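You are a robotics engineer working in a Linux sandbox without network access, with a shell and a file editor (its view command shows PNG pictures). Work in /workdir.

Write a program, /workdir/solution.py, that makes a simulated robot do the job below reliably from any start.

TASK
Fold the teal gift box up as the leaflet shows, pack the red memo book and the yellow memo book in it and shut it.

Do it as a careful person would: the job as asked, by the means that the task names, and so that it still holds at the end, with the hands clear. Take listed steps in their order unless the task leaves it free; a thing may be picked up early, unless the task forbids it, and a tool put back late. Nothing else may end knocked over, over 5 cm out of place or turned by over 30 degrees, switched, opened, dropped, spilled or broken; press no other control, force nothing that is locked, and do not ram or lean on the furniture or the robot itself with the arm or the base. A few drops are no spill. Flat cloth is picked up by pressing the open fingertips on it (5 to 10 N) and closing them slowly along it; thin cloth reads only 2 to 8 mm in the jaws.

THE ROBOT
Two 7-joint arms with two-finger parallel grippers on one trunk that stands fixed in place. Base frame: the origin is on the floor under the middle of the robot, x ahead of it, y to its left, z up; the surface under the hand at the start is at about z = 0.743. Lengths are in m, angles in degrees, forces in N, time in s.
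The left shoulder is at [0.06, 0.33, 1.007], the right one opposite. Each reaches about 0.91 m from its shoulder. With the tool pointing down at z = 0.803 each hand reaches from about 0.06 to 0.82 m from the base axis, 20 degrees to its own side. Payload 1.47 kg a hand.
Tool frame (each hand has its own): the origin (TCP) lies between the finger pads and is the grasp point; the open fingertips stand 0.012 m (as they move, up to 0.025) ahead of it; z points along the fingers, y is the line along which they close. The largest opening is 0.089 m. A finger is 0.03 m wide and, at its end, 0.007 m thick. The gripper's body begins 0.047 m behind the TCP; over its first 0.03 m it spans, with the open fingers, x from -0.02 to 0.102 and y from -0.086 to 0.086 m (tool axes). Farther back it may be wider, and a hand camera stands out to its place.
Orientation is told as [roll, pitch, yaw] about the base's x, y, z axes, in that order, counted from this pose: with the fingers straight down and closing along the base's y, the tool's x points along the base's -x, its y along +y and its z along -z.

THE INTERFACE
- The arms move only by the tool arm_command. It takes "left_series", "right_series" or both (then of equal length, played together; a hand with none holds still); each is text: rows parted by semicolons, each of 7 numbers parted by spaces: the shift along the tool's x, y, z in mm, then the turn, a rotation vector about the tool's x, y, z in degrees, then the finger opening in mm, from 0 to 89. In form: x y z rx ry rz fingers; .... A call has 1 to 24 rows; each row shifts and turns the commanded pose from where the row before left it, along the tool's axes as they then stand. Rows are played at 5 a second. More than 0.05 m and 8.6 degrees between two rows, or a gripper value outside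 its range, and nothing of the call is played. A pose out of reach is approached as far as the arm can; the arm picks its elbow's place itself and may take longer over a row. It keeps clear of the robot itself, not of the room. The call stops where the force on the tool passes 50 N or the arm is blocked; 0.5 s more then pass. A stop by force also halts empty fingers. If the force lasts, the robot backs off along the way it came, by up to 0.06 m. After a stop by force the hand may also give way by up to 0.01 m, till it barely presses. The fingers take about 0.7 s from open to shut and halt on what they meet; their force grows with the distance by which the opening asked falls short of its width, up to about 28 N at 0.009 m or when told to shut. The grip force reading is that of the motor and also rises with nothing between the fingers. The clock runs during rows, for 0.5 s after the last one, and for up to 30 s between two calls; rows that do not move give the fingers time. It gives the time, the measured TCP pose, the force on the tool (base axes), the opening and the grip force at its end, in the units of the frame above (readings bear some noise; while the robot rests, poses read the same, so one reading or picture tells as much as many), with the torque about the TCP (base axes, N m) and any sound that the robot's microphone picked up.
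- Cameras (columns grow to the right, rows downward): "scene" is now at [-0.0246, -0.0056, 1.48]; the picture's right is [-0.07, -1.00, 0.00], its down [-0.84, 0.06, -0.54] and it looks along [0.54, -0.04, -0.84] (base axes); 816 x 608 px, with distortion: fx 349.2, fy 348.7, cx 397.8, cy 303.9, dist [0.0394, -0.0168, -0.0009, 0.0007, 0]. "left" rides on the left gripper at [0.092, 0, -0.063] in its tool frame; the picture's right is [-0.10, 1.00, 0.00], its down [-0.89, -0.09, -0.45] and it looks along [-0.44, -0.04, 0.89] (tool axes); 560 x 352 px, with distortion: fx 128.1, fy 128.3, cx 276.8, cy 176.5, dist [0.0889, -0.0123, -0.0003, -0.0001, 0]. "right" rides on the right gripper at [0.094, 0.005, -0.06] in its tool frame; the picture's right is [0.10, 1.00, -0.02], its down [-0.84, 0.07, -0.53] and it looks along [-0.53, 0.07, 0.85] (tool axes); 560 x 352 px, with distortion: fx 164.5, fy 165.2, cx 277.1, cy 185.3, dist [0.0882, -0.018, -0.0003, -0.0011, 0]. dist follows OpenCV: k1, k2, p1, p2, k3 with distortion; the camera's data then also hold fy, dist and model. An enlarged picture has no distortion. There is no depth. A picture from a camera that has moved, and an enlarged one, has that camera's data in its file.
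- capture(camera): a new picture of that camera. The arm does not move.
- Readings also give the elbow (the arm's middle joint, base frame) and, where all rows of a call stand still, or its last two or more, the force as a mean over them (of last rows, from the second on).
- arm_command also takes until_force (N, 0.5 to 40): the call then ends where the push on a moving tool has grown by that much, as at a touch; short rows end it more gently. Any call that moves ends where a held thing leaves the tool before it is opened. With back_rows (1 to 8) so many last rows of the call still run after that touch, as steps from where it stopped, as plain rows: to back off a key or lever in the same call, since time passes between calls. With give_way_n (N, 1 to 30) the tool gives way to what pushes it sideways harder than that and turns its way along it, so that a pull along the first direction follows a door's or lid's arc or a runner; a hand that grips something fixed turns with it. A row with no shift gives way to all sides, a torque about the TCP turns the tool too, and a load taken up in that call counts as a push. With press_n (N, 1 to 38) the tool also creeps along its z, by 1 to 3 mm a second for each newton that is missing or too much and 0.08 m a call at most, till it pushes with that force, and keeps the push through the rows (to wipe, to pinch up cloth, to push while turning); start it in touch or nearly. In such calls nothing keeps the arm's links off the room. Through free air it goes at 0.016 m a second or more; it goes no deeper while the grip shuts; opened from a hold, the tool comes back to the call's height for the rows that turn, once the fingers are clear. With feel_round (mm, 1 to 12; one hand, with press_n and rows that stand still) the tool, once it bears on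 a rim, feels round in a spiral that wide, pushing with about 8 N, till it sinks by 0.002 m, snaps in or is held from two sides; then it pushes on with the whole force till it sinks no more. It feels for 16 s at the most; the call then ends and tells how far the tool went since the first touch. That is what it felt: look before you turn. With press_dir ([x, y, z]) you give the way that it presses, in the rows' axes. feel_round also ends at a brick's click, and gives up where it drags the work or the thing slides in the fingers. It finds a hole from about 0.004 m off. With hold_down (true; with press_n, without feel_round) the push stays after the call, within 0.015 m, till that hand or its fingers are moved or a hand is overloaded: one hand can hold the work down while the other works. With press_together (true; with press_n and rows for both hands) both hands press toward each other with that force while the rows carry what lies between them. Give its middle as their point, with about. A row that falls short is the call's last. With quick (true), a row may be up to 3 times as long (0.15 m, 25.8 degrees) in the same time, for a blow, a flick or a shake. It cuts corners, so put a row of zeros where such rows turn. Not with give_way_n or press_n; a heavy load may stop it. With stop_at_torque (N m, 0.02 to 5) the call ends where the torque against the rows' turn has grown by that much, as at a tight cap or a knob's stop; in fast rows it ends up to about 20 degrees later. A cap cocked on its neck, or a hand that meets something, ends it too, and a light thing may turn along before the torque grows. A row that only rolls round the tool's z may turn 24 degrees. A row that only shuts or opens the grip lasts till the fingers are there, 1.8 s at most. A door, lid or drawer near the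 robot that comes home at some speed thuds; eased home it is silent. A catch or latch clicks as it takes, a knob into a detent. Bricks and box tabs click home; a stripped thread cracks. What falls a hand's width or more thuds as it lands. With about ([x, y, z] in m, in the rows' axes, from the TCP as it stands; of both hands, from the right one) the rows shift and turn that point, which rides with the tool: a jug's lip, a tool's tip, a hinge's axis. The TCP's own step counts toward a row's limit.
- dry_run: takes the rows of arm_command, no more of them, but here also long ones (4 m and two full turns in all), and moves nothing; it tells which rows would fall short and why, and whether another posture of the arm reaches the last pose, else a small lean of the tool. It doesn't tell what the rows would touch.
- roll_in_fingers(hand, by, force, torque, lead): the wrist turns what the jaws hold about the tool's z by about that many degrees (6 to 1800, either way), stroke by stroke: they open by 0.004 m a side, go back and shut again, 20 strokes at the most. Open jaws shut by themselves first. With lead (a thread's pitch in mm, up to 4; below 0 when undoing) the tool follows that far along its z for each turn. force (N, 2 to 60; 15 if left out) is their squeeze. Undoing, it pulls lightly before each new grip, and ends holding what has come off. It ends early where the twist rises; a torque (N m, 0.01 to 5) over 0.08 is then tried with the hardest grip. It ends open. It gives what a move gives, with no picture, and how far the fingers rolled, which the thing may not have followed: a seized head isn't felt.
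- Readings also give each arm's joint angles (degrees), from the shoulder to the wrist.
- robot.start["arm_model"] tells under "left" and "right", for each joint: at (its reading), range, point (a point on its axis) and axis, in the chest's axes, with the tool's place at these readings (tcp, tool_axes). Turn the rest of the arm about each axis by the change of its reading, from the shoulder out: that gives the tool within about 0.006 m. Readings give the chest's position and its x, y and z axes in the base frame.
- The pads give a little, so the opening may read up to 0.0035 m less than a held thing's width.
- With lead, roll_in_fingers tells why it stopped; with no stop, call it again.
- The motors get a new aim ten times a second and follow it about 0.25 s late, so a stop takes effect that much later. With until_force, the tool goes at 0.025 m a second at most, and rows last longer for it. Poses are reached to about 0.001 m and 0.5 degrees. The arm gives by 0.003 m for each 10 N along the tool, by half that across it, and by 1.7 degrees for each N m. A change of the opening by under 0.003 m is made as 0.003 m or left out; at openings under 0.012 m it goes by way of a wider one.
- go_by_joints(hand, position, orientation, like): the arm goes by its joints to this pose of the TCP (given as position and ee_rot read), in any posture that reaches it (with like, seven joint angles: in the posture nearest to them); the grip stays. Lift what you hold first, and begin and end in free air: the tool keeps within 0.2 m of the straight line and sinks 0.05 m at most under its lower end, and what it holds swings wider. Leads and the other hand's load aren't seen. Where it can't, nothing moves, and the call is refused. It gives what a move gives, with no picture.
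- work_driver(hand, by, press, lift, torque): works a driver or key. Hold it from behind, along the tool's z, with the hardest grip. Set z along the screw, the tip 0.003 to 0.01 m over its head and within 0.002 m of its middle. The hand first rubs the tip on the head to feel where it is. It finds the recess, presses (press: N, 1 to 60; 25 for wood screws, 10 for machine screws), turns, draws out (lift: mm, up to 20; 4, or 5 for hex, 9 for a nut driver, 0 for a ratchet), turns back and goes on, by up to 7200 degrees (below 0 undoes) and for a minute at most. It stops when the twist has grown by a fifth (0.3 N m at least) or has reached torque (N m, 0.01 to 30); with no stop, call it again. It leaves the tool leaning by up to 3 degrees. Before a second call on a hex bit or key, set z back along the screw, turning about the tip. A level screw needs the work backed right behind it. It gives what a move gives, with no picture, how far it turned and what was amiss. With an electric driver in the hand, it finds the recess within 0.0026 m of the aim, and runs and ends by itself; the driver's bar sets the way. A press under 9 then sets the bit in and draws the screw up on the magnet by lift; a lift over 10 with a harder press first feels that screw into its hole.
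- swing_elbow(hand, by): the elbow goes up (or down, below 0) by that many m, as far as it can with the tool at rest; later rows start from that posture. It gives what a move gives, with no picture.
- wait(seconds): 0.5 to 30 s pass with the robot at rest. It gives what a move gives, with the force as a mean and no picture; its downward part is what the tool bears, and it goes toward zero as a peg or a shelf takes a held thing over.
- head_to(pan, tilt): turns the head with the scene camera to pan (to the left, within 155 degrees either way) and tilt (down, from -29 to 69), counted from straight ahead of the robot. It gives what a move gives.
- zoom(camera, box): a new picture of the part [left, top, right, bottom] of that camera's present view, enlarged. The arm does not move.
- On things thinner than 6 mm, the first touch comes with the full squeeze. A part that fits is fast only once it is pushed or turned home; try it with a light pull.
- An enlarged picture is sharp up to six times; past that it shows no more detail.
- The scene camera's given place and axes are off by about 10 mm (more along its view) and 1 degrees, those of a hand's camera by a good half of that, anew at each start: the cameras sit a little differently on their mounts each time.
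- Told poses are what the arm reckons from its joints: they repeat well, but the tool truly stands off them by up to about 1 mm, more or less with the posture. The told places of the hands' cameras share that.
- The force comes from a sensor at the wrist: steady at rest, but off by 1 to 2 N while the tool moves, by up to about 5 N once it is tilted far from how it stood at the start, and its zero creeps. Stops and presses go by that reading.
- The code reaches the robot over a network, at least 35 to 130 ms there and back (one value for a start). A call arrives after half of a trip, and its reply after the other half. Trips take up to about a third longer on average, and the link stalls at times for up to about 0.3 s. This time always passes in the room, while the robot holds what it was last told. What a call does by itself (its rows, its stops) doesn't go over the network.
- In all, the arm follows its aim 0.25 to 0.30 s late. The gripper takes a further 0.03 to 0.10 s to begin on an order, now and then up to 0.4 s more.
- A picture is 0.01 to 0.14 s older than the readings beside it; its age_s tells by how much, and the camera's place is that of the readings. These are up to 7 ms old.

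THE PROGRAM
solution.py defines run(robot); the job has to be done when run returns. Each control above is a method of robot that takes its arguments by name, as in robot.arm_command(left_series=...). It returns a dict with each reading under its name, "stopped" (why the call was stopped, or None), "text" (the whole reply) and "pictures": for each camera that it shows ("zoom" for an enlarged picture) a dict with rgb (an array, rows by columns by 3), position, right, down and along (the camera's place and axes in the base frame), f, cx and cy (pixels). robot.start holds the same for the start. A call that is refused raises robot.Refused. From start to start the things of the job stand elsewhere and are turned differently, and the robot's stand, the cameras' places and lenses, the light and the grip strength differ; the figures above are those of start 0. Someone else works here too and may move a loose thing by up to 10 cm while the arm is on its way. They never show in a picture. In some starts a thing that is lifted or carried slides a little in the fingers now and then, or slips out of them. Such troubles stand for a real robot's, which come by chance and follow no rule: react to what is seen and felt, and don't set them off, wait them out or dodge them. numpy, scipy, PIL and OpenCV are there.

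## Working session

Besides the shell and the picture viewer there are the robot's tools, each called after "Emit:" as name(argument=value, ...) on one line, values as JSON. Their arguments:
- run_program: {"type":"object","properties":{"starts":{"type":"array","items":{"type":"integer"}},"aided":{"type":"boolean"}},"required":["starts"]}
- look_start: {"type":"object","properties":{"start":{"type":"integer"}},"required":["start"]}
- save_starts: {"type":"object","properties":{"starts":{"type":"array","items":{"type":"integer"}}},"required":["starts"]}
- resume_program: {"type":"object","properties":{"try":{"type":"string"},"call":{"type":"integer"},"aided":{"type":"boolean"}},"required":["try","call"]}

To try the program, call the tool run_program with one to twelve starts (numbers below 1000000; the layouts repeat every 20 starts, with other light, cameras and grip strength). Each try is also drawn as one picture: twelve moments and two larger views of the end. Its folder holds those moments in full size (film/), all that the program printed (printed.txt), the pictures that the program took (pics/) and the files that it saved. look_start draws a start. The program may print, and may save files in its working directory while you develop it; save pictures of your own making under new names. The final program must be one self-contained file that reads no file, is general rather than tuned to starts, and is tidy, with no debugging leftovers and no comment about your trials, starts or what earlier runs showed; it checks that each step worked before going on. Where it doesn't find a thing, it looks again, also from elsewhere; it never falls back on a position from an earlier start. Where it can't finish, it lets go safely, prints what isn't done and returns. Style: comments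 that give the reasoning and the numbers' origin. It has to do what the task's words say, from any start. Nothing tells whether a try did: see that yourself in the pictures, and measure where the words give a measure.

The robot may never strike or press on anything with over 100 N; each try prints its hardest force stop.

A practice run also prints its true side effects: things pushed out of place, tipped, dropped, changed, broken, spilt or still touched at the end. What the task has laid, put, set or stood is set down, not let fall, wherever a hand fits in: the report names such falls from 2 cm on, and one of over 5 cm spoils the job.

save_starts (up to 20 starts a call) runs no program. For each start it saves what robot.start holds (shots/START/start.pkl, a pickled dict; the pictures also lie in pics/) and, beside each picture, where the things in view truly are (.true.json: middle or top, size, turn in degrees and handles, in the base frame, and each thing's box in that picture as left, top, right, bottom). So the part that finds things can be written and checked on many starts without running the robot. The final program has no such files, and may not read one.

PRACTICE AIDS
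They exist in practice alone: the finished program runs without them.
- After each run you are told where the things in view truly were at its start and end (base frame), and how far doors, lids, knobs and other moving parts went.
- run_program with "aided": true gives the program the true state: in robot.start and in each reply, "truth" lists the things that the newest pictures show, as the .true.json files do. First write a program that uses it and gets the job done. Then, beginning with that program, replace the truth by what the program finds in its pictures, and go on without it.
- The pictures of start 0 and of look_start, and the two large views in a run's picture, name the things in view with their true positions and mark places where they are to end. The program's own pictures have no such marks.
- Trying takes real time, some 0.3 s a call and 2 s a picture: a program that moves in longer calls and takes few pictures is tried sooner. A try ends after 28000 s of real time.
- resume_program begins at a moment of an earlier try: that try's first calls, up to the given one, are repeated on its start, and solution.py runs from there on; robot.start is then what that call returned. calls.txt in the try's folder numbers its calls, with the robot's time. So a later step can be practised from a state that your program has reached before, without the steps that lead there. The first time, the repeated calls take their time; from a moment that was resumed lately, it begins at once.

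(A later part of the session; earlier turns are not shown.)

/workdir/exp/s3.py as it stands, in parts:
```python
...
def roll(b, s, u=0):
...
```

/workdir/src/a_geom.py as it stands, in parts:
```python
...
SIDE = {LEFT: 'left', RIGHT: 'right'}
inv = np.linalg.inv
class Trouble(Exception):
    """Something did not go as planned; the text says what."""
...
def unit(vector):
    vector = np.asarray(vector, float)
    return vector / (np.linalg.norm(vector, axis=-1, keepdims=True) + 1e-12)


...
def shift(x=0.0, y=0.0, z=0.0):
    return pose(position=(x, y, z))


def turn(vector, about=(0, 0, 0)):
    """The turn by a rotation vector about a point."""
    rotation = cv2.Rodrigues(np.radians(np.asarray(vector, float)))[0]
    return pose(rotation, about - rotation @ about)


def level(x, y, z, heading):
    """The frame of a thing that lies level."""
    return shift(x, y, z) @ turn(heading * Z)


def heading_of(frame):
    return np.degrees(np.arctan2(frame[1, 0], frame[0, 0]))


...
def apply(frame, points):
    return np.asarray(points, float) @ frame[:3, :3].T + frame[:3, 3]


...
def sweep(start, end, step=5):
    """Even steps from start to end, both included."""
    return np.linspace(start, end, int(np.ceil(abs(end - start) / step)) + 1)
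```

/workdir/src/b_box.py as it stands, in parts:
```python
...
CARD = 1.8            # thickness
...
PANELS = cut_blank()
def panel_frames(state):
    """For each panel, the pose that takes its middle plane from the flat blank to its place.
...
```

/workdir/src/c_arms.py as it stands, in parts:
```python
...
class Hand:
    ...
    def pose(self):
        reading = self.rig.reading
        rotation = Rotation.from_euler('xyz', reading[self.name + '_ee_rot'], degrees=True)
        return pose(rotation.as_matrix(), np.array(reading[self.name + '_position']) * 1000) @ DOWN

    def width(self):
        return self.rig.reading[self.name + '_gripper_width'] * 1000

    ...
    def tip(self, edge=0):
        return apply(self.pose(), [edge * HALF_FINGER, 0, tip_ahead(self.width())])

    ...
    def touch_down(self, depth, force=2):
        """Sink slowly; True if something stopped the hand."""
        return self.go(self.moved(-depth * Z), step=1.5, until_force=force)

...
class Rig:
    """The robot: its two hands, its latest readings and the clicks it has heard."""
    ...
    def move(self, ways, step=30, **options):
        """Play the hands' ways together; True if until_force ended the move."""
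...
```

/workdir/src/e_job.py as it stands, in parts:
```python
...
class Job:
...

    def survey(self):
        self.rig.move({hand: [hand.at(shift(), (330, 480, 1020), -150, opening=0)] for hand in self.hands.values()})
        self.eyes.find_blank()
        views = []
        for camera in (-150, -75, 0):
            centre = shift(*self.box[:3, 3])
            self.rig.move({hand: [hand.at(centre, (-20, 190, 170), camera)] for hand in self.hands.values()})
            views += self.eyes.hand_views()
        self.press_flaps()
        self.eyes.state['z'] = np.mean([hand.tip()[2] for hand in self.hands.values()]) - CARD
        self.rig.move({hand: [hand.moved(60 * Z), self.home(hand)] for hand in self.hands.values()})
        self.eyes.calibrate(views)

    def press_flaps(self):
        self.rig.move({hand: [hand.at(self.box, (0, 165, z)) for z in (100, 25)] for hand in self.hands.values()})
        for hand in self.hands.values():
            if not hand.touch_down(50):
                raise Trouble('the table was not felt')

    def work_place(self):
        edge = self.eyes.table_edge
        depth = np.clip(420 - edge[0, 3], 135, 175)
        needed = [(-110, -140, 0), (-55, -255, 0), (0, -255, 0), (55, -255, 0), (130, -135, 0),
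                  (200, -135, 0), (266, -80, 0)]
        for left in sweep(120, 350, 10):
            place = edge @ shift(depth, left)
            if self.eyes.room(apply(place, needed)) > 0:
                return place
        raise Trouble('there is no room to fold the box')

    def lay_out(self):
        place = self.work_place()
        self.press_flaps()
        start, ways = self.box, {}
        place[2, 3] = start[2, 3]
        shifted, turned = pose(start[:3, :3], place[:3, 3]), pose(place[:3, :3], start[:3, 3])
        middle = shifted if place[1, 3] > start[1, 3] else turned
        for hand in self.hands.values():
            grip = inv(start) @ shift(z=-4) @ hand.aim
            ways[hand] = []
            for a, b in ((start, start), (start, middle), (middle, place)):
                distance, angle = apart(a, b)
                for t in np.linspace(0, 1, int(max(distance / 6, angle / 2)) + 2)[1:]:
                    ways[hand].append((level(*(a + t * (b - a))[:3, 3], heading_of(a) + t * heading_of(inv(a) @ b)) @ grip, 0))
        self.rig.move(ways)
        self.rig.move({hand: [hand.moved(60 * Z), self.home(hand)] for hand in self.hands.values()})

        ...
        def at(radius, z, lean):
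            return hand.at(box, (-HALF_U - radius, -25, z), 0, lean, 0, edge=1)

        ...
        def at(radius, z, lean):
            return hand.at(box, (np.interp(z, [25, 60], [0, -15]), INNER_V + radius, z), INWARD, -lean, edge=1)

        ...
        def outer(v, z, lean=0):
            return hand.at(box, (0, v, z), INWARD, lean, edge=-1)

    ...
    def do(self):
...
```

```bash
cd /workdir && cat >> src/b_box.py <<'EOF'
def draw_chart():
    """The flat blank at two pixels a mm, each panel filled with its index."""
    chart = np.full((1200, 1200), -1, np.int16)
    for index, (_, corners) in enumerate(PANELS.values()):
        cv2.fillPoly(chart, [np.rint(corners * 2 + 600).astype(np.int32)], index)
    return chart


CHART = draw_chart()


def panel_at(points):
    cells = np.clip(np.rint(points * 2 + 600), 0, 1199).astype(int)
    return CHART[cells[..., 1], cells[..., 0]]


def sample_edges():
    """Points every 5 mm round each panel: its index, the point and the outward normal."""
    samples = []
    for index, (_, corners) in enumerate(PANELS.values()):
        for start, along in zip(corners, np.roll(corners, -1, axis=0) - corners):
            count = round(np.linalg.norm(along) / 5)
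            samples += [(index, start + along * (n + 0.5) / count, unit([along[1], -along[0]]))
                        for n in range(count)]
    return map(np.array, zip(*samples))


EDGE_PANEL, EDGE_POINT, EDGE_NORMAL = sample_edges()
EDGE_IS_CUT = panel_at(EDGE_POINT + EDGE_NORMAL) < 0


EOF
cat > src/d_eyes.py <<'EOF'
# ---------------------------------------------------------------- seeing

def mount(camera):
    """The state's keys for the six errors of a camera's told pose."""
    return [(camera, axis) for axis in range(6)]


class View:
    """An enlarged, and thus undistorted, picture."""

    def __init__(self, camera, picture):
        self.camera = camera
        self.rgb = cv2.GaussianBlur(picture['rgb'].astype(np.float32), (0, 0), 0.7)
        axes = np.stack([picture[axis] for axis in ('right', 'down', 'along')], axis=1)
        self.told = pose(axes, np.array(picture['position']) * 1000)
        self.focal, self.centre = picture['f'], np.array([picture['cx'], picture['cy']])
        red, green, blue = cv2.split(self.rgb)
        self.teal = (green + blue) / 2 - 1.3 * red - 2
        self.hidden = np.zeros(self.teal.shape, np.float32)

    def pose(self, state):
        error = [state[key] for key in mount(self.camera)]
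        return self.told @ shift(*error[:3]) @ turn(error[3:])

    def project(self, state, points):
        seen = apply(inv(self.pose(state)), points)
        return seen[..., :2] / np.maximum(seen[..., 2:], 1) * self.focal + self.centre

    def rays(self, state, pixels):
        seen = np.c_[(pixels - self.centre) / self.focal, np.ones(len(pixels))]
        return unit(seen) @ self.pose(state)[:3, :3].T

    def from_above(self, state, image, frame, half, cell):
        """The image as it lies on a frame's plane; rows run along its x, columns along its y."""
        steps = np.arange(-half, half + cell / 2, cell)
        grid = np.stack(np.meshgrid(steps, steps, [0], indexing='ij'), axis=-1)[:, :, 0]
        return sample(image, self.project(state, apply(frame, grid)))


def sample(image, pixels, outside=0):
    return cv2.remap(image, pixels.astype(np.float32), None, cv2.INTER_LINEAR, borderValue=outside)


def edge_points(state, faces):
    """The edge samples in the base frame, each on the given face (1 or -1) of its panel."""
    frames = np.array(list(panel_frames(state).values()))[EDGE_PANEL]
    flat = np.c_[EDGE_POINT, faces * CARD / 2]
    return np.einsum('nij,nj->ni', frames[:, :3, :3], flat) + frames[:, :3, 3]


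class Outline:
    """Where a state says that teal should end in a view, and how far off it really does."""

    def __init__(self, state, view, reach):
        frames = np.array(list(panel_frames(state).values()))
        eye = view.pose(state)[:3, 3]
        eyes = np.einsum('kji,kj->ki', frames[:, :3, :3], eye - frames[:, :3, 3])
        self.view, self.faces = view, np.sign(eyes[EDGE_PANEL, 2])
        points = edge_points(state, self.faces)
        distance = np.linalg.norm(points - eye, axis=1)
        self.pixels = view.project(state, points)
        self.scale = view.focal / np.median((points - eye) @ view.told[:3, 2])    # pixels a mm
        along = np.einsum('nij,nj->ni', frames[EDGE_PANEL, :3, :2], EDGE_NORMAL[:, ::-1] * (-1, 1))
        along = unit(view.project(state, points + along) - self.pixels)
        self.normals = along[:, ::-1] * (-1, 1) * self.faces[:, None]

        def depth(pixels):
            """How far off another panel than the sample's own shows at these pixels."""
            rays = view.rays(state, pixels) @ frames[:, :3, :3]
            far = -eyes[:, None, 2] / (rays[..., 2] + 1e-12)
            hit = panel_at(eyes[:, None, :2] + far[..., None] * rays[..., :2])
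            own = np.arange(len(frames))[:, None]
            return np.where((hit == own) & (own != EDGE_PANEL), far, np.inf).min(axis=0)

        # In front of another panel an edge shows only by its brown cut face.
        toward = (eyes[EDGE_PANEL, :2] - EDGE_POINT) / distance[:, None]
        brown = EDGE_IS_CUT & ((toward * EDGE_NORMAL).sum(axis=1) * CARD * self.scale > 1.5)
        free = np.isinf(depth(self.pixels + 2.5 * self.scale * self.normals))
        covered = (depth(self.pixels) < distance - 3) | (sample(view.hidden, self.pixels[None], 1)[0] > 0)
        self.shown = (free | brown) & ~covered

        offsets = np.arange(-int(reach * self.scale + 1), int(reach * self.scale + 1) + 1)
        teal = sample(view.teal, self.pixels[:, None] + offsets[:, None] * self.normals[:, None], 1)
        inside, outside = teal[:, :-1], teal[:, 1:]
        ends = np.where((inside > 0) & (outside <= 0), offsets[:-1] + inside / (inside - outside + 1e-9), np.inf)
        self.off = ends[np.arange(len(ends)), np.abs(ends).argmin(axis=1)] / self.scale
        self.found = self.shown & np.isfinite(self.off)
        self.merit = np.sum(np.maximum(1 - 2 * np.abs(self.off[self.shown]) / reach, -1))
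        self.match = self.found.sum() / max(self.shown.sum(), 1)

    def moved(self, state):
        """By how many mm the outline of another state lies outside this one."""
        pixels = self.view.project(state, edge_points(state, self.faces))
        return ((pixels - self.pixels) * self.normals).sum(axis=1)[self.found] / self.scale


def fit(state, views, spread, reaches):
    """Gauss-Newton on the outline; spread gives the free entries and how far off they may be."""
    prior, state, sigma = state, dict(state), np.array(list(spread.values()), float)
    for reach in reaches:
        outlines = [Outline(state, view, reach) for view in views]
        off = np.concatenate([outline.off[outline.found] for outline in outlines])
        slopes = np.array([np.concatenate([outline.moved({**state, key: state[key] + 0.01})
                                           for outline in outlines]) * 100 for key in spread])
        back, change = np.array([prior[key] - state[key] for key in spread]), 0 * sigma
        for _ in range(4):
            weighted = slopes / ((reach / 4) ** 2 + (off - change @ slopes) ** 2) / 4
            change = np.linalg.solve(weighted @ slopes.T + np.diag(sigma ** -2), weighted @ off + back / sigma ** 2)
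        for key, amount in zip(spread, change):
            state[key] += amount
    return state


def search(state, view, turns):
    """The box's rough place: its shape, as the table shows it, is slid over the teal in a wide view."""
    cell, half = 4, 720
    table = shift(state['x'], state['y'], state['z'])
    seen = view.from_above(state, (view.teal > 0).astype(np.float32), table, half, cell)
    found = []
    for angle in turns:
        guess = {**state, 'heading': state['heading'] + angle}
        shape = np.zeros_like(view.teal)
        for name, frame in panel_frames(guess).items():
            corners = apply(frame, PANELS[name][1] @ np.eye(2, 3))
            cv2.fillPoly(shape, [np.rint(view.project(state, corners)).astype(np.int32)], 1)
        shape = view.from_above(state, shape, table, 320, cell)
        shape = 3 * shape - 2 * cv2.dilate(shape, np.ones((13, 13)))    # with no teal round it
        _, merit, _, (column, row) = cv2.minMaxLoc(cv2.filter2D(seen, -1, shape, borderType=cv2.BORDER_CONSTANT))
        guess.update(x=state['x'] + row * cell - half, y=state['y'] + column * cell - half)
        found.append((merit, guess))
    return max(found, key=lambda entry: entry[0])[1]


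def find_table_edge(state, view):
    """A frame on the table's front edge: the line where bright wood gives way to the dark floor."""
    light = np.log(view.rgb[..., 0] + 20)
    along = np.outer(state['y'] + sweep(-400, 400, 10), Y)
    found = []
    for heading in sweep(-15, 15, 1):
        for x in state['x'] - sweep(50, 320, 3):
            edge = level(x, 0, state['z'], heading)
            on, off = sample(light, view.project(state, apply(edge, [along + 5 * X, along - 20 * X])))
            near = sample(light, view.project(state, apply(edge, [along - 5 * X])))[0]
            found.append((np.minimum(on - off, 0.7).mean() + np.minimum(on - near, 0.2).mean(), edge))
    return max(found, key=lambda entry: entry[0])[1]


EOF
cat > tv.py <<'EOF'
import pickle,json,glob,time,sys
exec(''.join(open('/workdir/src/'+f).read() for f in ('a_geom.py','b_box.py','c_arms.py','d_eyes.py')))
np.set_printoptions(precision=1,suppress=True,linewidth=200)
def blank(**k):
    s={n:0. for n in PANELS if n!='floor'}; s.update({key:0. for c in ('scene','left','right') for key in mount(c)}); s.update(k); return s
def shot(s):
    c=dict(pickle.load(open(f'/workdir/shots/{s}/start.pkl','rb'))['pictures']['scene'])
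    K=np.array([[c['f'],0,c['cx']],[0,c['fy'],c['cy']],[0,0,1]]); N=K.copy(); N[1,1]=c['f']
    c['rgb']=cv2.undistort(c['rgb'],K,np.array(c['dist']),None,N)
    return View('scene',c),{t['name']:t for f in glob.glob(f'/workdir/shots/{s}/pics/*.true.json') for t in json.load(open(f))['things']}
def draw(state,view,reach=2,k=1):
    im=cv2.resize(np.ascontiguousarray((view.rgb*(1-.4*view.hidden[...,None]*[1,1,0]))[...,::-1]).astype('u1'),None,fx=k,fy=k); o=Outline(state,view,reach)
    for p,s,f in zip(o.pixels,o.shown,o.found):
        if s: cv2.circle(im,tuple(np.rint(((p+.5)*k-.5)*8).astype(int).tolist()),12,(0,255,255) if f else (0,0,255),-1,cv2.LINE_AA,3)
    return im
def sheet(ims,cols,w,name='m'):
    h=max(int(w*i.shape[0]/i.shape[1]) for i in ims); M=np.zeros((-(-len(ims)//cols)*h,cols*w,3),'u1')
    for i,im in enumerate(ims):
        im=cv2.resize(im,(w,int(w*im.shape[0]/im.shape[1])),interpolation=cv2.INTER_AREA); M[i//cols*h:i//cols*h+im.shape[0],i%cols*w:i%cols*w+w]=im
    cv2.imwrite(f'/workdir/pics/{name}.png',M)
EOF
cat > t1.py <<'EOF'
from tv import *
ims=[]
for s in range(20):
    v,T=shot(s); t=time.time(); st=search(blank(x=450,y=0,z=743,heading=0),v,sweep(-180,175,5)); t1=time.time()
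    st=fit(st,[v],dict(x=20,y=20,heading=5,z=10),(12,8,5,4)); t2=time.time(); e=find_table_edge(st,v); g=T['teal gift box']
    print(s,np.array([st['x'],st['y'],st['z']])-np.array(g['centre'])*1000,'%.1f'%(st['heading']-g['yaw']-90),'match %.2f'%Outline(st,v,4).match,'edge %.0f %.0f depth %.0f'%(e[0,3],heading_of(e),apply(inv(e),[st['x'],st['y'],0])[0]),np.diff([t,t1,t2,time.time()]))
    im=draw(st,v,4); cv2.line(im,*[tuple(p) for p in v.project(st,apply(e,[[0,-400,0],[0,600,0]])).astype(int).tolist()],(255,0,255),1); ims.append(im[150:480,100:650])
sheet(ims,4,450)
EOF
python3 t1.py
```

```text
0 [  7.7  13.8 -13.3] 0.6 match 0.99 edge 293 5 depth 152 [0.5 0.  0.3]
1 [ 7.7  8.  18.9] -0.7 match 0.96 edge 222 2 depth 102 [0.4 0.  0.3]
2 [13.3 27.1 -8.8] -1.0 match 0.91 edge 256 2 depth 156 [0.5 0.  0.3]
3 [ 13.5  -0.6 -21.6] 0.2 match 0.93 edge 297 -4 depth 179 [0.5 0.  0.3]
4 [ 15.1   5.8 -19.4] -0.3 match 0.87 edge 234 6 depth 163 [0.5 0.  0.3]
5 [-17.  -14.6 -12.5] -0.1 match 0.89 edge 236 1 depth 144 [0.5 0.  0.3]
6 [ 2.  -2.2  4.2] -0.4 match 0.96 edge 241 -2 depth 187 [0.5 0.  0.3]
7 [ 11.6  19.7 -10.6] 0.6 match 0.96 edge 211 1 depth 136 [0.5 0.  0.3]
8 [ 14.6   1.7 -12.6] 0.5 match 0.94 edge 226 -7 depth 183 [0.5 0.  0.3]
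9 [13.2 -5.8 17. ] -0.2 match 0.91 edge 213 -2 depth 133 [0.5 0.  0.3]
10 [ -0.7 -14.2  -8.1] 0.3 match 0.95 edge 287 2 depth 125 [0.5 0.  0.3]
11 [14.  -1.2  8.5] -0.1 match 0.88 edge 204 1 depth 119 [0.5 0.  0.2]
12 [ 6.9 -9.2 -3.1] -0.1 match 0.97 edge 295 -5 depth 141 [0.5 0.  0.3]
13 [ 10.8  20.9 -24.2] -0.0 match 0.94 edge 249 5 depth 180 [0.5 0.  0.3]
14 [-8.8 28.5 -3.3] -0.1 match 0.94 edge 206 4 depth 195 [0.5 0.  0.3]
15 [-5.9  6.1  1. ] 0.8 match 0.92 edge 392 7 depth 201 [0.5 0.  0.3]
16 [  5.6   0.  -23. ] 0.8 match 0.96 edge 237 -3 depth 130 [0.5 0.  0.3]
17 [ 1.1  9.6 10.1] 0.4 match 0.94 edge 200 -2 depth 135 [0.5 0.  0.3]
18 [-4.8 42.6 16.8] 0.7 match 0.86 edge 437 -1 depth 145 [0.5 0.  0.3]
19 [ 7.3 13.6 -4.7] 0.3 match 0.95 edge 429 0 depth 140 [0.5 0.  0.3]
```

View /workdir/pics/m.png

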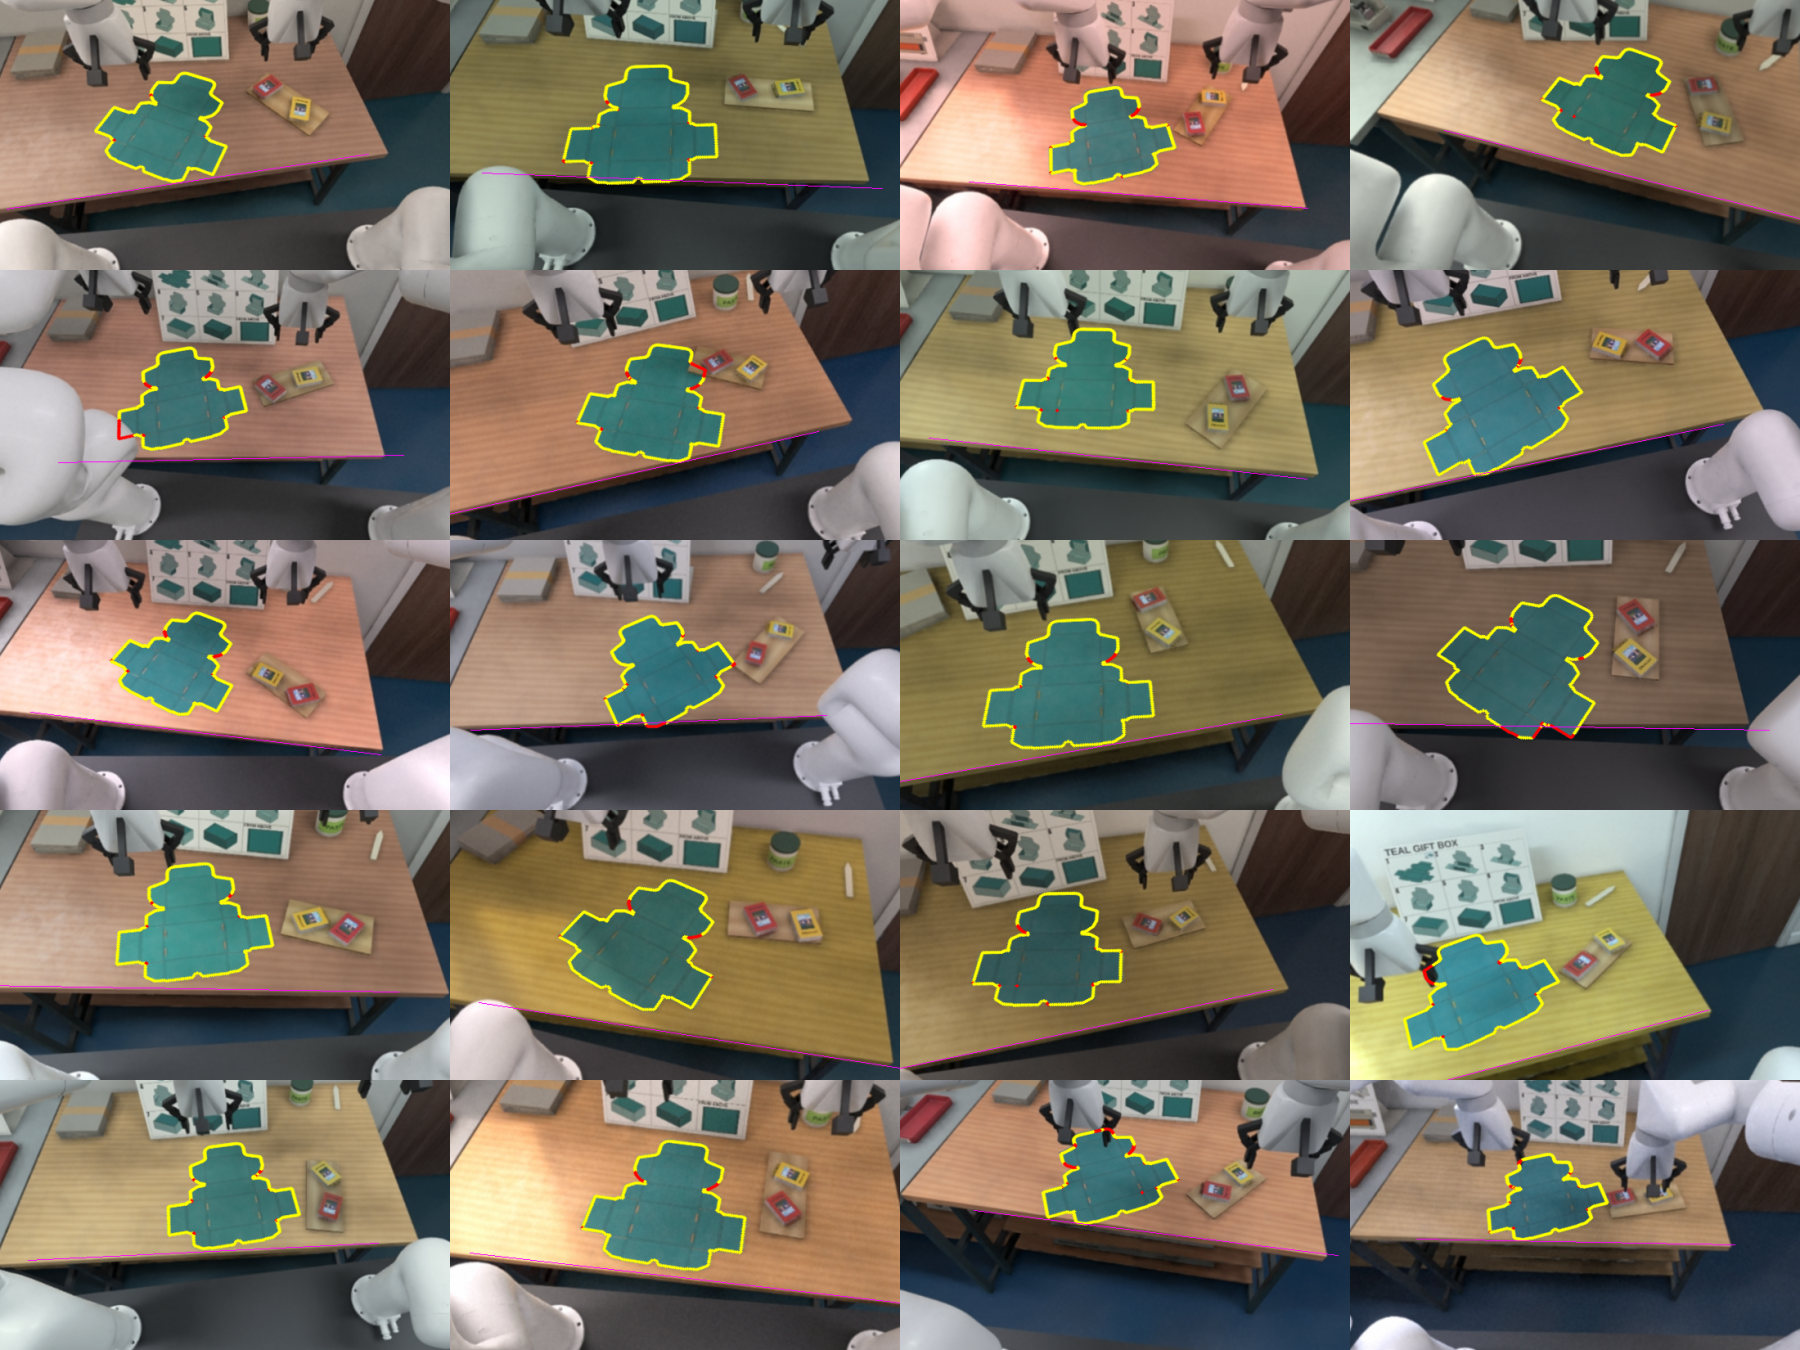

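```bash
cd /workdir && df -h . | tail -1 && du -sh runs && cat > src/d_look.py <<'EOF'
class Eyes:
    """What is known of the box, the table and the books, kept up by looking."""

    def __init__(self, rig):
        self.rig = rig
        self.state = {'x': 450.0, 'y': 0.0, 'z': 743.0, 'heading': 0.0}
        self.state.update({name: 0.0 for name in PANELS if name != 'floor'})
        self.state.update({key: 0.0 for camera in rig.reading['pictures'] for key in mount(camera)})
        self.whole = {camera: View(camera, picture) for camera, picture in rig.reading['pictures'].items()}
        self.table_edge, self.books = None, {}

    def box(self):
        return level(*[self.state[key] for key in ('x', 'y', 'z', 'heading')])

    def expect(self, box=None, **angles):
        if box is not None:
            self.state.update(x=box[0, 3], y=box[1, 3], heading=heading_of(box))
        self.state.update(angles)

    def view(self, camera, points=None):
        """A picture, of the scene camera cut down to some points, with the hands marked as hiding."""
        whole = self.whole[camera]
        low, high = np.zeros(2), np.array(whole.teal.shape[::-1])
        if points is not None:
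            pixels = whole.project(self.state, points)
            low, high = np.clip([pixels.min(axis=0) - 20, pixels.max(axis=0) + 20], low, high)
        reply = self.rig.call('zoom', camera=camera, box=[int(number) for number in (*low, *high)])
        view = View(camera, reply['pictures']['zoom'])
        for hand in self.rig.hands.values() if camera == 'scene' else ():
            half = hand.width() / 2
            balls = [(0, side * (half + y), z, radius) for side in (1, -1)
                     for y, z, radius in ((3, 12, 20), (8, -12, 22), (18, -38, 26))]
            balls += [(0, 0, z, 54) for z in sweep(-80, -280, 25)]
            balls += [(92, 0, -63, 25), (70, 0, -85, 16), (-70, 0, -110, 36)]
            for *centre, radius in balls:
                centre = apply(hand.pose(), centre)
                size = radius * view.focal / apply(inv(view.told), centre)[2]
                cv2.circle(view.hidden, view.project(self.state, centre).astype(int).tolist(), int(size), 1, -1)
        return view

    def box_view(self):
        return self.view('scene', edge_points(self.state, 0 * EDGE_PANEL))

    def hand_views(self):
        return [self.view(name) for name in SIDE.values()]

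    def find_blank(self):
        view = self.view('scene')
        self.state = search(self.state, view, sweep(-180, 175))
        self.state = fit(self.state, [view], {'x': 20, 'y': 20, 'z': 10, 'heading': 5}, (12, 8, 5, 4))
        return view

    def calibrate(self, views, z_spread):
        spread = {'x': 30, 'y': 30, 'z': z_spread, 'heading': 3}
        for camera in self.whole:
            spread.update(zip(mount(camera), np.array([10, 10, 15, 1, 1, 1]) * (1 if camera == 'scene' else 0.6)))
        self.state = fit(self.state, views, spread, (40, 30, 20, 12, 8, 5, 3, 2, 2))

    def room(self, points):
        return min(np.linalg.norm(np.array(points)[:, :2] - book[:2, 3], axis=1).min()
                   for book, _ in self.books.values()) - 105


EOF
python3 - <<'EOF'
s=open('/workdir/src/e_job.py').read()
a=s.index("    def survey(self):"); b=s.index("    def work_place")
s=s[:a]+'''    def aside(self, hand, opening=0):
        return hand.at(shift(z=self.box[2, 3]), (380, 500, 260), -120, opening=opening)

    def survey(self):
        hands = self.hands.values()
        self.rig.move({hand: [self.aside(hand)] for hand in hands})
        wide = self.eyes.find_blank()
        views = [self.eyes.box_view()]
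        for colour in ('red', 'yellow'):
            self.eyes.find_book(colour)
        for camera in (-150, -75, 0):
            self.rig.move({hand: [hand.at(shift(*self.box[:3, 3]), (10, 170, 170), camera)] for hand in hands})
            views += self.eyes.hand_views()
        self.eyes.calibrate(views, 20)
        self.touch_flaps()
        self.eyes.state['z'] = np.mean([hand.tip()[2] for hand in hands]) - CARD
        self.eyes.calibrate(views, 0.01)
        self.eyes.table_edge = find_table_edge(self.eyes.state, wide)

    def touch_flaps(self):
        self.rig.move({hand: [hand.at(self.box, (10, 165, z)) for z in (100, 20)] for hand in self.hands.values()})
        for hand in self.hands.values():
            if not hand.touch_down(35):
                raise Trouble('the table was not felt')

'''+s[b:]
s=s.replace("        place = self.work_place()\n        self.press_flaps()\n","        place = self.work_place()\n")
open('/workdir/src/e_job.py','w').write(s)
EOF
cat > src/z_dev.py <<'EOF'


# ================================================================ practice overlay
import pickle, sys, traceback
np.set_printoptions(precision=1, suppress=True, linewidth=200)
TN = {'front': 'front wall', 'back': 'back wall', 'lid': 'lid', 'tuck': 'tuck flap'}
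AB = {'front': 'F', 'back': 'B', 'lid': 'LID', 'tuck': 'TK'}
for _n in ('left', 'right'):
    for _a, _b, _c in (('front ear', 'front ear', 'FE'), ('back ear', 'back ear', 'BE'), ('outer', 'outer wall', 'O'), ('ridge', 'wall top', 'T'), ('inner', 'inner wall', 'I'), ('wing', 'lid wing', 'W')):
        TN[f'{_n} {_a}'] = f'{_n} {_b}'; AB[f'{_n} {_a}'] = _n[0].upper() + _c
class D:
    truth = {}; fresh = set(); calls = []; views = []; lines = []; n = 0; marks = []
def log(*a): D.lines.append('[%d] ' % D.n + ' '.join(map(str, a)))
_call = Rig.call
def call(self, control, **k):
    D.n += 1; c0 = self.clicks; r = _call(self, control, **k)
    D.fresh = {t['name'] for t in r.get('truth') or []}; D.truth.update({t['name']: t for t in r.get('truth') or []})
    where = ['%s:%d' % (f.name, f.lineno) for f in traceback.extract_stack()[-8:-1] if f.name in vars(Job)][-2:]
    D.calls.append(dict(n=D.n, control=control, args=k, where=where, true=true_state(), **{a: b for a, b in r.items() if a not in ('pictures', 'truth')}))
    if r.get('stopped') and 'as much as' not in r['stopped'] and 'held thing' not in r['stopped']: log('STOP', where, r['stopped'][:90])
    if control != 'zoom':
        for l in r['text'].split('\n'):
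            if l.startswith('heard') or 'out of reach' in l: log(where, l[:220])
    return r
Rig.call = call
def true_state():
    s = {k: D.truth['teal gift box ' + v]['now'] for k, v in TN.items() if 'teal gift box ' + v in D.fresh}
    if 'teal gift box' in D.fresh:
        b = D.truth['teal gift box']; s.update(x=b['centre'][0] * 1000, y=b['centre'][1] * 1000, heading=(b['yaw'] + 270) % 360 - 180)
    return s
def show(s): return ' '.join('%s=%.0f' % (AB[k], s[k]) for k in AB if abs(s.get(k, 0)) > 1.4) + (' | %.0f %.0f %.1f' % (s['x'], s['y'], s['heading']) if 'x' in s else '')
_view = Eyes.view
def view(self, camera, *a, **k):
    v = _view(self, camera, *a, **k)
    D.views.append(dict(n=D.n, camera=camera, where=D.calls[-1]['where'], state=dict(self.state), true=true_state(), truth={k: D.truth[k] for k in D.truth if 'book' in k or k == 'teal gift box'}, hidden=cv2.imencode('.png', v.hidden.astype('u1'))[1], hands={s: (h.pose(), h.width()) for s, h in self.rig.hands.items()}, told=v.told, f=v.focal, centre=v.centre))
    return v
Eyes.view = view
def aid():
    def look(self, *a, **k):
        self.box_view(); self.state.update(true_state())
    def find_book(self, colour):
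        if colour == 'red' and not self.books: self.view('scene', [[300, 50, 760], [750, 50, 760], [300, -380, 760], [750, -380, 760]])
        self.view('scene', np.array(D.truth[colour + ' memo book']['centre']) * 1000 + [[80, 100, 0], [-80, -100, 0]])
        t = D.truth[colour + ' memo book']; w, l, h = np.array(t['size']) * 1000
        self.books[colour] = level(*(np.array(t['centre']) * 1000 - h / 2 * Z), (t['yaw'] + 90 + 180) % 180 - 180), (l, w, h)
        return self.books[colour]
    Eyes.look, Eyes.find_book = look, find_book
_step = Job.step
def step(self, f, *a):
    if f.__name__ == 'lay_out': log('calib', show(self.eyes.state), 'z %.1f' % self.eyes.state['z'], 'true', D.truth.get('teal gift box', {}).get('centre'), D.truth.get('teal gift box', {}).get('yaw'), 'tips', [h.tip()[2].round(1) for h in self.hands.values()], 'place', self.work_place()[:2, 3], heading_of(self.work_place()).round())
    _step(self, f, *a); log(f.__name__, *a, '|', show(self.eyes.state), 't=%.0f' % self.rig.reading['clock'])
Job.step = step
def run(robot):
    job = Job(robot)
    if 'truth' in robot.start: aid()
    try: job.do()
    except Trouble as e:
        log('TROUBLE', D.calls[-1]['where'], str(e)[:100], [job.rig.reading[h + '_joint angles'] for h in ('left', 'right')], show(true_state())); job.eyes.box_view()
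    except Exception: log(traceback.format_exc())
    open('log.txt', 'w').write('\n'.join(D.lines) + '\n'); pickle.dump(dict(calls=D.calls, views=D.views), open('log.pkl', 'wb'))
    print(D.lines[-1][:200])
EOF
cat > build.sh <<'EOF'
#!/bin/bash
cd /workdir; cat src/a_geom.py src/b_box.py src/c_arms.py src/d_eyes.py src/d_look.py src/e_job.py > solution.py
if [ "$1" = dev ]; then shift; cat src/z_dev.py "$@" >> solution.py; fi; python3 -m py_compile solution.py
EOF
chmod +x build.sh; ./build.sh dev
```

```text
/dev/vda        252G  1.9G   80G   3% /
472M	runs
```

Emit:
run_program(starts=[12], aided=true)

```text
start 12: the program ran to its end; ended at 618 s after 244 calls; force stops 0; side effects: none; picture: runs/066_start12/film.png
truly, at the start (base frame, m): teal gift box middle [0.437, 0.099, 0.736], turned -86.0 degrees; red memo book middle [0.435, -0.299, 0.753], turned -137.0 degrees; teal gift box inside top [0.441, 0.099, 0.737], turned -86.0 degrees; yellow memo book middle [0.467, -0.211, 0.753], turned -166.0 degrees; stock board middle [0.452, -0.254, 0.74], turned -19.0 degrees; teal gift box left outer wall middle [0.428, 0.208, 0.736], turned to -0.0 degrees (shut 90.0, open 0.0); teal gift box left wall top middle [0.426, 0.239, 0.736], turned to 0.0 degrees (shut 90.0, open 0.0); teal gift box left back ear middle [0.509, 0.206, 0.736], turned to 0.0 degrees (shut 90.0, open 0.0); teal gift box left front ear middle [0.349, 0.194, 0.736], turned to -0.0 degrees (shut 90.0, open 0.0); teal gift box back wall middle [0.518, 0.105, 0.736], turned to -0.0 degrees (shut 90.0, open 0.0); teal gift box front wall middle [0.355, 0.093, 0.736], turned to 0.0 degrees (shut 90.0, open 0.0); teal gift box left inner wall middle [0.424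, 0.269, 0.736], turned to 0.0 degrees (shut 90.0, open 0.0); teal gift box left lid wing middle [0.594, 0.204, 0.736], turned to 0.0 degrees (shut 90.0, open 0.0); teal gift box right outer wall middle [0.445, -0.01, 0.736], turned to -0.0 degrees (shut 90.0, open 0.0); teal gift box lid middle [0.599, 0.111, 0.736], turned to -0.0 degrees (shut 90.0, open 0.0); teal gift box right back ear middle [0.524, 0.003, 0.736], turned to 0.0 degrees (shut 90.0, open 0.0)
truly, at the end (base frame, m): teal gift box middle [0.379, 0.116, 0.736], turned -56.0 degrees; red memo book middle [0.434, -0.299, 0.753], turned -135.0 degrees; teal gift box inside top [0.382, 0.118, 0.737], turned -56.0 degrees; yellow memo book middle [0.384, 0.107, 0.745], turned -60.0 degrees; teal gift box right wall top middle [0.443, 0.022, 0.784], turned to 52.7 degrees (shut 90.0, open 0.0); stock board middle [0.462, -0.244, 0.74], turned -18.0 degrees; teal gift box right inner wall middle [0.427, 0.045, 0.791], turned to 63.6 degrees (shut 90.0, open 0.0); teal gift box right lid wing middle [0.437, 0.069, 0.842], turned to 91.7 degrees (shut 90.0, open 0.0); teal gift box right front ear middle [0.399, 0.034, 0.762], turned to 88.4 degrees (shut 90.0, open 0.0); teal gift box right outer wall middle [0.434, 0.035, 0.759], turned to 53.1 degrees (shut 90.0, open 0.0); teal gift box right back ear middle [0.448, 0.067, 0.763], turned to 87.5 degrees (shut 90.0, open 0.0); teal gift box tuck flap middle [0.385, 0.12, 0.901], turned to 66.5 degrees (shut 90.0, open 0.0); teal gift box left lid wing middle [0.359, 0.185, 0.842], turned to 101.6 degrees (shut 90.0, open 0.0); teal gift box front wall middle [0.335, 0.087, 0.764], turned to 91.3 degrees (shut 90.0, open 0.0); teal gift box lid middle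 [0.415, 0.14, 0.844], turned to 11.3 degrees (shut 90.0, open 0.0); teal gift box left back ear middle [0.36, 0.198, 0.763], turned to 89.5 degrees (shut 90.0, open 0.0)
truly, parts that move: teal gift box left outer wall turns from 90 (shut) to 0 (open) degrees: -0 at the start, -2.1 to 93.8 on the way, 89.5 at the end; teal gift box left wall top turns from 90 (shut) to 0 (open) degrees: 0 at the start, -0.5 to 89.8 on the way, 89.2 at the end; teal gift box left back ear turns from 90 (shut) to 0 (open) degrees: 0 at the start, 0 to 133.6 on the way, 89.5 at the end; teal gift box left front ear turns from 90 (shut) to 0 (open) degrees: -0 at the start, -8.4 to 145 on the way, 89.5 at the end; teal gift box back wall turns from 90 (shut) to 0 (open) degrees: -0 at the start, -0 to 142.3 on the way, 90.2 at the end; teal gift box front wall turns from 90 (shut) to 0 (open) degrees: 0 at the start, -57.9 to 145.1 on the way, 91.3 at the end; teal gift box left inner wall turns from 90 (shut) to 0 (open) degrees: 0 at the start, 0 to 105 on the way, 90.1 at the end; teal gift box left lid wing turns from 90 (shut) to 0 (open) degrees: 0 at the start, -3.6 to 171 on the way, 101.6 at the end
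[244] shut | F=91 B=87 LID=11 TK=66 LFE=90 LBE=90 LO=90 LT=89 LI=90 LW=102 RFE=88 RBE=88 RO=53 RT=53 RI=64 RW=92 | 379 116 34.0 t=618
```

```bash
cd /workdir; cat runs/066*/log.txt; ls runs/066*/pics | head -30
```

```text
[18] calib  | 437 98 4.3 z 735.5 true [0.437, 0.099, 0.736] -86.0 tips [np.float64(737.0), np.float64(737.5)] place [434.4 160.2] -4.0
[21] lay_out |  | 436 157 -3.0 t=29
[34] raise_front | F=33 | 440 160 -4.0 t=59
[57] crease_back | F=45 B=72 | 453 160 -4.0 t=123
[67] crease_front | F=86 B=69 | 454 160 -4.0 t=153
[73] fold_ear 1 -1 | F=81 B=69 LFE=80 | 454 160 -4.0 t=172
[79] fold_ear 1 1 | F=79 B=75 LFE=80 LBE=80 | 454 160 -4.0 t=188
[94] fold_ear -1 -1 | F=82 B=75 LFE=77 LBE=77 RFE=80 | 454 160 -5.0 t=221
[100] fold_ear -1 1 | F=80 B=74 LFE=77 LBE=77 RFE=80 RBE=80 | 455 160 -5.0 t=240
[109] raise_side -1 | F=79 B=74 LFE=77 LBE=76 RFE=80 RBE=80 RO=50 | 456 160 -4.0 t=269
[126] raise_side 1 | F=79 B=73 LFE=84 LBE=76 LO=51 RFE=84 RBE=79 RO=48 | 455 161 -4.0 t=315
[141] ['step:970', 'roll_side:857'] heard: click, click
[143] roll_side 1 | F=88 B=86 LFE=90 LBE=90 LO=90 LT=89 LI=90 RFE=85 RBE=83 RO=44 | 453 141 -4.0 t=370
[163] roll_side -1 | F=88 B=87 LFE=90 LBE=89 LO=90 LT=89 LI=90 RFE=89 RBE=90 RO=90 RT=74 RI=101 | 453 138 -4.0 t=426
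[184] pack red 1.8 | F=88 B=87 LFE=90 LBE=89 LO=90 LT=89 LI=90 RFE=89 RBE=89 RO=90 RT=74 RI=101 | 453 139 -4.0 t=463
[201] pack yellow 17.8 | F=88 B=87 LFE=90 LBE=89 LO=90 LT=89 LI=90 RFE=89 RBE=89 RO=90 RT=74 RI=101 | 454 144 -2.0 t=494
[203] rest | F=88 B=87 LFE=90 LBE=89 LO=90 LT=89 LI=90 RFE=89 RBE=89 RO=90 RT=74 RI=101 | 454 144 -2.0 t=499
[212] fold_tuck | F=88 B=87 TK=66 LFE=90 LBE=89 LO=90 LT=89 LI=90 RFE=89 RBE=89 RO=90 RT=76 RI=101 | 454 143 -2.0 t=526
[218] fold_wing -1 | F=88 B=88 TK=65 LFE=90 LBE=89 LO=90 LT=89 LI=90 RFE=89 RBE=89 RO=90 RT=77 RI=101 RW=95 | 455 143 -2.0 t=548
[232] fold_wing 1 | F=91 B=87 TK=64 LFE=90 LBE=89 LO=90 LT=89 LI=90 LW=95 RFE=89 RBE=87 RO=64 RT=55 RI=59 RW=95 | 457 143 -3.0 t=581
[244] shut | F=91 B=87 LID=11 TK=66 LFE=90 LBE=90 LO=90 LT=89 LI=90 LW=102 RFE=88 RBE=88 RO=53 RT=53 RI=64 RW=92 | 379 116 34.0 t=618
000_left.json
000_left.png
000_right.json
000_right.png
000_scene.json
000_scene.png
002_zoom.json
002_zoom.png
003_zoom.json
003_zoom.png
004_zoom.json
004_zoom.png
005_zoom.json
005_zoom.png
006_zoom.json
006_zoom.png
009_zoom.json
009_zoom.png
010_zoom.json
010_zoom.png
012_zoom.json
012_zoom.png
013_zoom.json
013_zoom.png
016_zoom.json
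016_zoom.png
017_zoom.json
017_zoom.png
025_zoom.json
025_zoom.png
```

```bash
cd /workdir && cat > lg.py <<'EOF'
import sys,glob,pickle,numpy as np
# lg.py run first last [keys]
np.set_printoptions(precision=0,suppress=True,linewidth=200)
d=glob.glob('/workdir/runs/'+sys.argv[1]+'*')[0]; L=pickle.load(open(d+'/log.pkl','rb'))
AB={'front':'F','back':'B','lid':'LID','tuck':'TK'}
for n in ('left','right'):
    for a,c in (('front ear','FE'),('back ear','BE'),('outer','O'),('ridge','T'),('inner','I'),('wing','W')): AB[f'{n} {a}']=n[0].upper()+c
keys=sys.argv[4].split(',') if len(sys.argv)>4 else list(AB.values())
f=lambda v:','.join('%.0f'%x for x in v)
for c in L['calls']:
    if int(sys.argv[2])<=c['n']<=int(sys.argv[3]) and c['control']!='zoom':
        t=c['true']; print(c['n'],c['where'][-1],' '.join('%s=%.0f'%(AB[k],t[k]) for k in AB if k in t and AB[k] in keys and abs(t[k])>1.4),'|',f([t.get(k,0) for k in ('x','y','heading')]),'L',f(c['left_wrist_force']),'R',f(c['right_wrist_force']),'w %.1f %.1f'%(c['left_gripper_width']*1e3,c['right_gripper_width']*1e3) if 'w' in keys else '',f(c['left_joint angles'])+' / '+f(c['right_joint angles']) if 'q' in keys else '',(c['stopped'] or '')[11:60])
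EOF
python3 lg.py 066 127 143 F,B,LFE,LBE,LO,LT,LI; python3 lg.py 066 150 184 F,B,RFE,RBE,RO,RT,RI,w; python3 -c "
import cv2,numpy as np,glob
fs=sorted(glob.glob('runs/066_start12/pics/*zoom.png')); print([f[-12:-9] for f in fs])"
```

```text
127 roll_side:817 F=88 B=73 LFE=85 LBE=77 LO=49 | 453,142,-4 L 0,1,1 R 0,1,5   
129 roll_side:824 F=88 B=73 LFE=86 LBE=77 | 453,141,-4 L 0,2,1 R 0,2,4   
130 roll_side:825 F=88 B=91 LBE=88 | 453,141,-4 L 1,1,1 R -0,-1,5   
131 roll_side:826 F=88 B=91 LBE=88 | 453,141,-4 L 1,2,1 R -0,1,4   
132 roll_side:827 F=88 B=82 LFE=85 | 453,141,-4 L 0,2,1 R -0,-1,5   
133 roll_side:849 F=88 LFE=89 LBE=89 LO=88 | 453,141,-4 L 0,0,0 R -0,-0,5   
134 roll_side:850 F=88 LFE=90 LBE=95 LO=90 LT=69 LI=14 | 454,141,-4 L -2,-0,7 R -0,-0,4   
135 roll_side:851 F=88 LFE=92 LBE=97 LO=91 LT=74 LI=29 | 454,141,-4 L -6,3,20 R 0,0,4   
136 roll_side:852 F=88 LFE=93 LBE=96 LO=91 LT=81 LI=24 | 454,140,-4 L -5,1,18 R 0,-0,4   
137 roll_side:853 F=88 B=84 LFE=89 LBE=89 LO=89 LT=88 LI=60 | 454,141,-4 L -0,-1,1 R -0,-1,5   
138 roll_side:853 F=88 B=84 LFE=89 LBE=90 LO=89 LT=90 LI=76 | 454,141,-4 L 0,-1,1 R -0,-0,5   
139 roll_side:855 F=88 B=84 LFE=90 LBE=90 LO=90 LT=75 LI=105 | 454,145,-3 L -4,-11,2 R 3,9,1   
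140 roll_side:856 F=88 LFE=90 LBE=89 LO=90 LT=78 LI=102 | 453,141,-4 L -0,-0,0 R -0,-2,5   
141 roll_side:857 F=88 LFE=90 LBE=91 LO=90 LT=89 LI=90 | 453,141,-4 L -9,1,20 R 0,1,4   
142 roll_side:858 F=88 B=86 LFE=90 LT=89 LI=90 | 453,141,-4 L 0,2,1 R -0,-1,6   
151 roll_side:817 F=88 B=86 RFE=85 RBE=83 | 453,139,-4 L 1,2,3 R 0,-0,0 w 1.9 0.0  
153 roll_side:849 F=88 RFE=90 RBE=90 RO=90 RT=3 RI=2 | 453,139,-4 L 0,0,4 R 0,-0,0 w 1.9 0.0  
154 roll_side:850 F=88 RFE=89 RBE=89 RO=89 RT=75 RI=8 | 453,140,-4 L 0,3,5 R 1,0,3 w 1.9 0.0  
155 roll_side:851 F=88 RFE=90 RBE=90 RO=90 RT=101 RI=3 | 453,140,-4 L 0,3,4 R -1,1,10 w 1.9 0.0  
156 roll_side:852 F=88 RFE=90 RBE=90 RO=90 RT=101 RI=3 | 453,140,-4 L 1,3,4 R -1,0,10 w 1.9 0.0  
157 roll_side:853 F=88 B=87 RFE=90 RBE=90 RO=90 RT=104 RI=41 | 453,139,-4 L 0,2,5 R 1,1,1 w 1.9 0.0  
158 roll_side:853 F=88 B=87 RFE=90 RBE=90 RO=90 RT=104 RI=58 | 453,139,-4 L 1,2,4 R -0,2,2 w 1.9 0.0  
159 roll_side:855 F=88 B=87 RFE=89 RBE=89 RO=90 RT=75 RI=100 | 451,132,-5 L 2,-9,3 R -2,10,4 w 1.9 0.0  
160 roll_side:856 F=88 RFE=89 RBE=89 RO=90 RT=75 RI=101 | 453,138,-4 L -0,1,5 R 0,0,0 w 1.9 0.0  
161 roll_side:857 F=88 RFE=90 RBE=90 RO=90 RT=74 RI=102 | 453,138,-4 L 0,1,4 R -3,-6,14 w 1.9 0.0  
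162 roll_side:858 F=88 B=87 RFE=89 RT=74 RI=101 | 453,138,-4 L 0,0,5 R 0,-0,-0 w 1.9 0.0  
164 let_go:588 F=88 B=87 RFE=89 RT=74 RI=101 | 453,139,-4 L 0,1,1 R 0,-0,0 w 19.8 0.0  
165 let_go:589 F=88 B=87 | 453,139,-4 L 0,1,1 R 0,0,0 w 19.8 0.0  
166 let_go:595 RFE=89 RBE=89 RO=90 RT=74 RI=101 | 453,139,-4 L 1,2,1 R -0,-0,0 w 0.0 0.0  
167 rest:580 RFE=89 RO=90 RT=74 RI=101 | 453,139,-4 L 1,2,1 R -0,-0,0 w 0.0 0.0  
168 pack:868 F=88 B=87 RT=74 RI=101 | 453,139,-4 L 0,1,1 R 0,-0,0 w 0.0 84.8  
170 pack:874 F=88 B=87 | 453,139,-4 L 0,2,1 R 0,-0,0 w 0.0 84.8  
173 pack:876 F=88 B=87 | 453,139,-4 L 0,2,1 R 0,0,0 w 0.0 84.8  
174 pack:877 F=88 B=87 RO=90 | 453,139,-4 L 0,2,1 R -0,-2,9 w 0.0 87.0  
175 pack:878 F=88 B=87 RO=90 | 453,139,-4 L 0,2,1 R -3,-2,24 w 0.0 54.7  
176 pack:880 F=88 B=87 | 453,139,-4 L 0,2,1 R -0,-0,-0 w 0.0 46.7  row 5 (right hand): the held thing left the tool;
177 pack:880 F=88 B=87 RFE=89 RBE=89 RO=90 RT=74 RI=101 | 453,139,-4 L 1,2,1 R 0,-0,0 w 0.0 46.7  
180 pack:882 F=88 B=87 RFE=89 RBE=89 RO=90 RT=74 RI=101 | 453,139,-4 L 1,2,1 R 0,-0,0 w 0.0 46.7  
181 pack:883 F=88 B=87 RFE=89 RBE=89 RO=90 RT=74 RI=101 | 453,139,-4 L 1,2,1 R -0,-0,0 w 0.0 46.7  row 7 (right hand): the force on the tool changed
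182 pack:884 F=88 B=87 RFE=89 RBE=89 RO=90 RT=74 RI=101 | 453,139,-4 L 1,2,1 R 0,0,0 w 0.0 66.9  
183 pack:885 F=88 RFE=89 RBE=89 RO=90 RT=74 RI=101 | 453,139,-4 L 1,2,1 R 0,0,0 w 0.0 66.9  
['002', '003', '004', '005', '006', '009', '010', '012', '013', '016', '017', '025', '026', '031', '042', '053', '058', '074', '075', '080', '087', '095', '102', '108', '113', '120', '128', '139', '144', '148', '158', '161', '178', '183', '186', '188', '200', '207', '209', '210', '217', '218', '223', '226', '228', '229', '235', '236', '241', '243', '244', '248', '253', '260', '264', '268', '275', '288']
```

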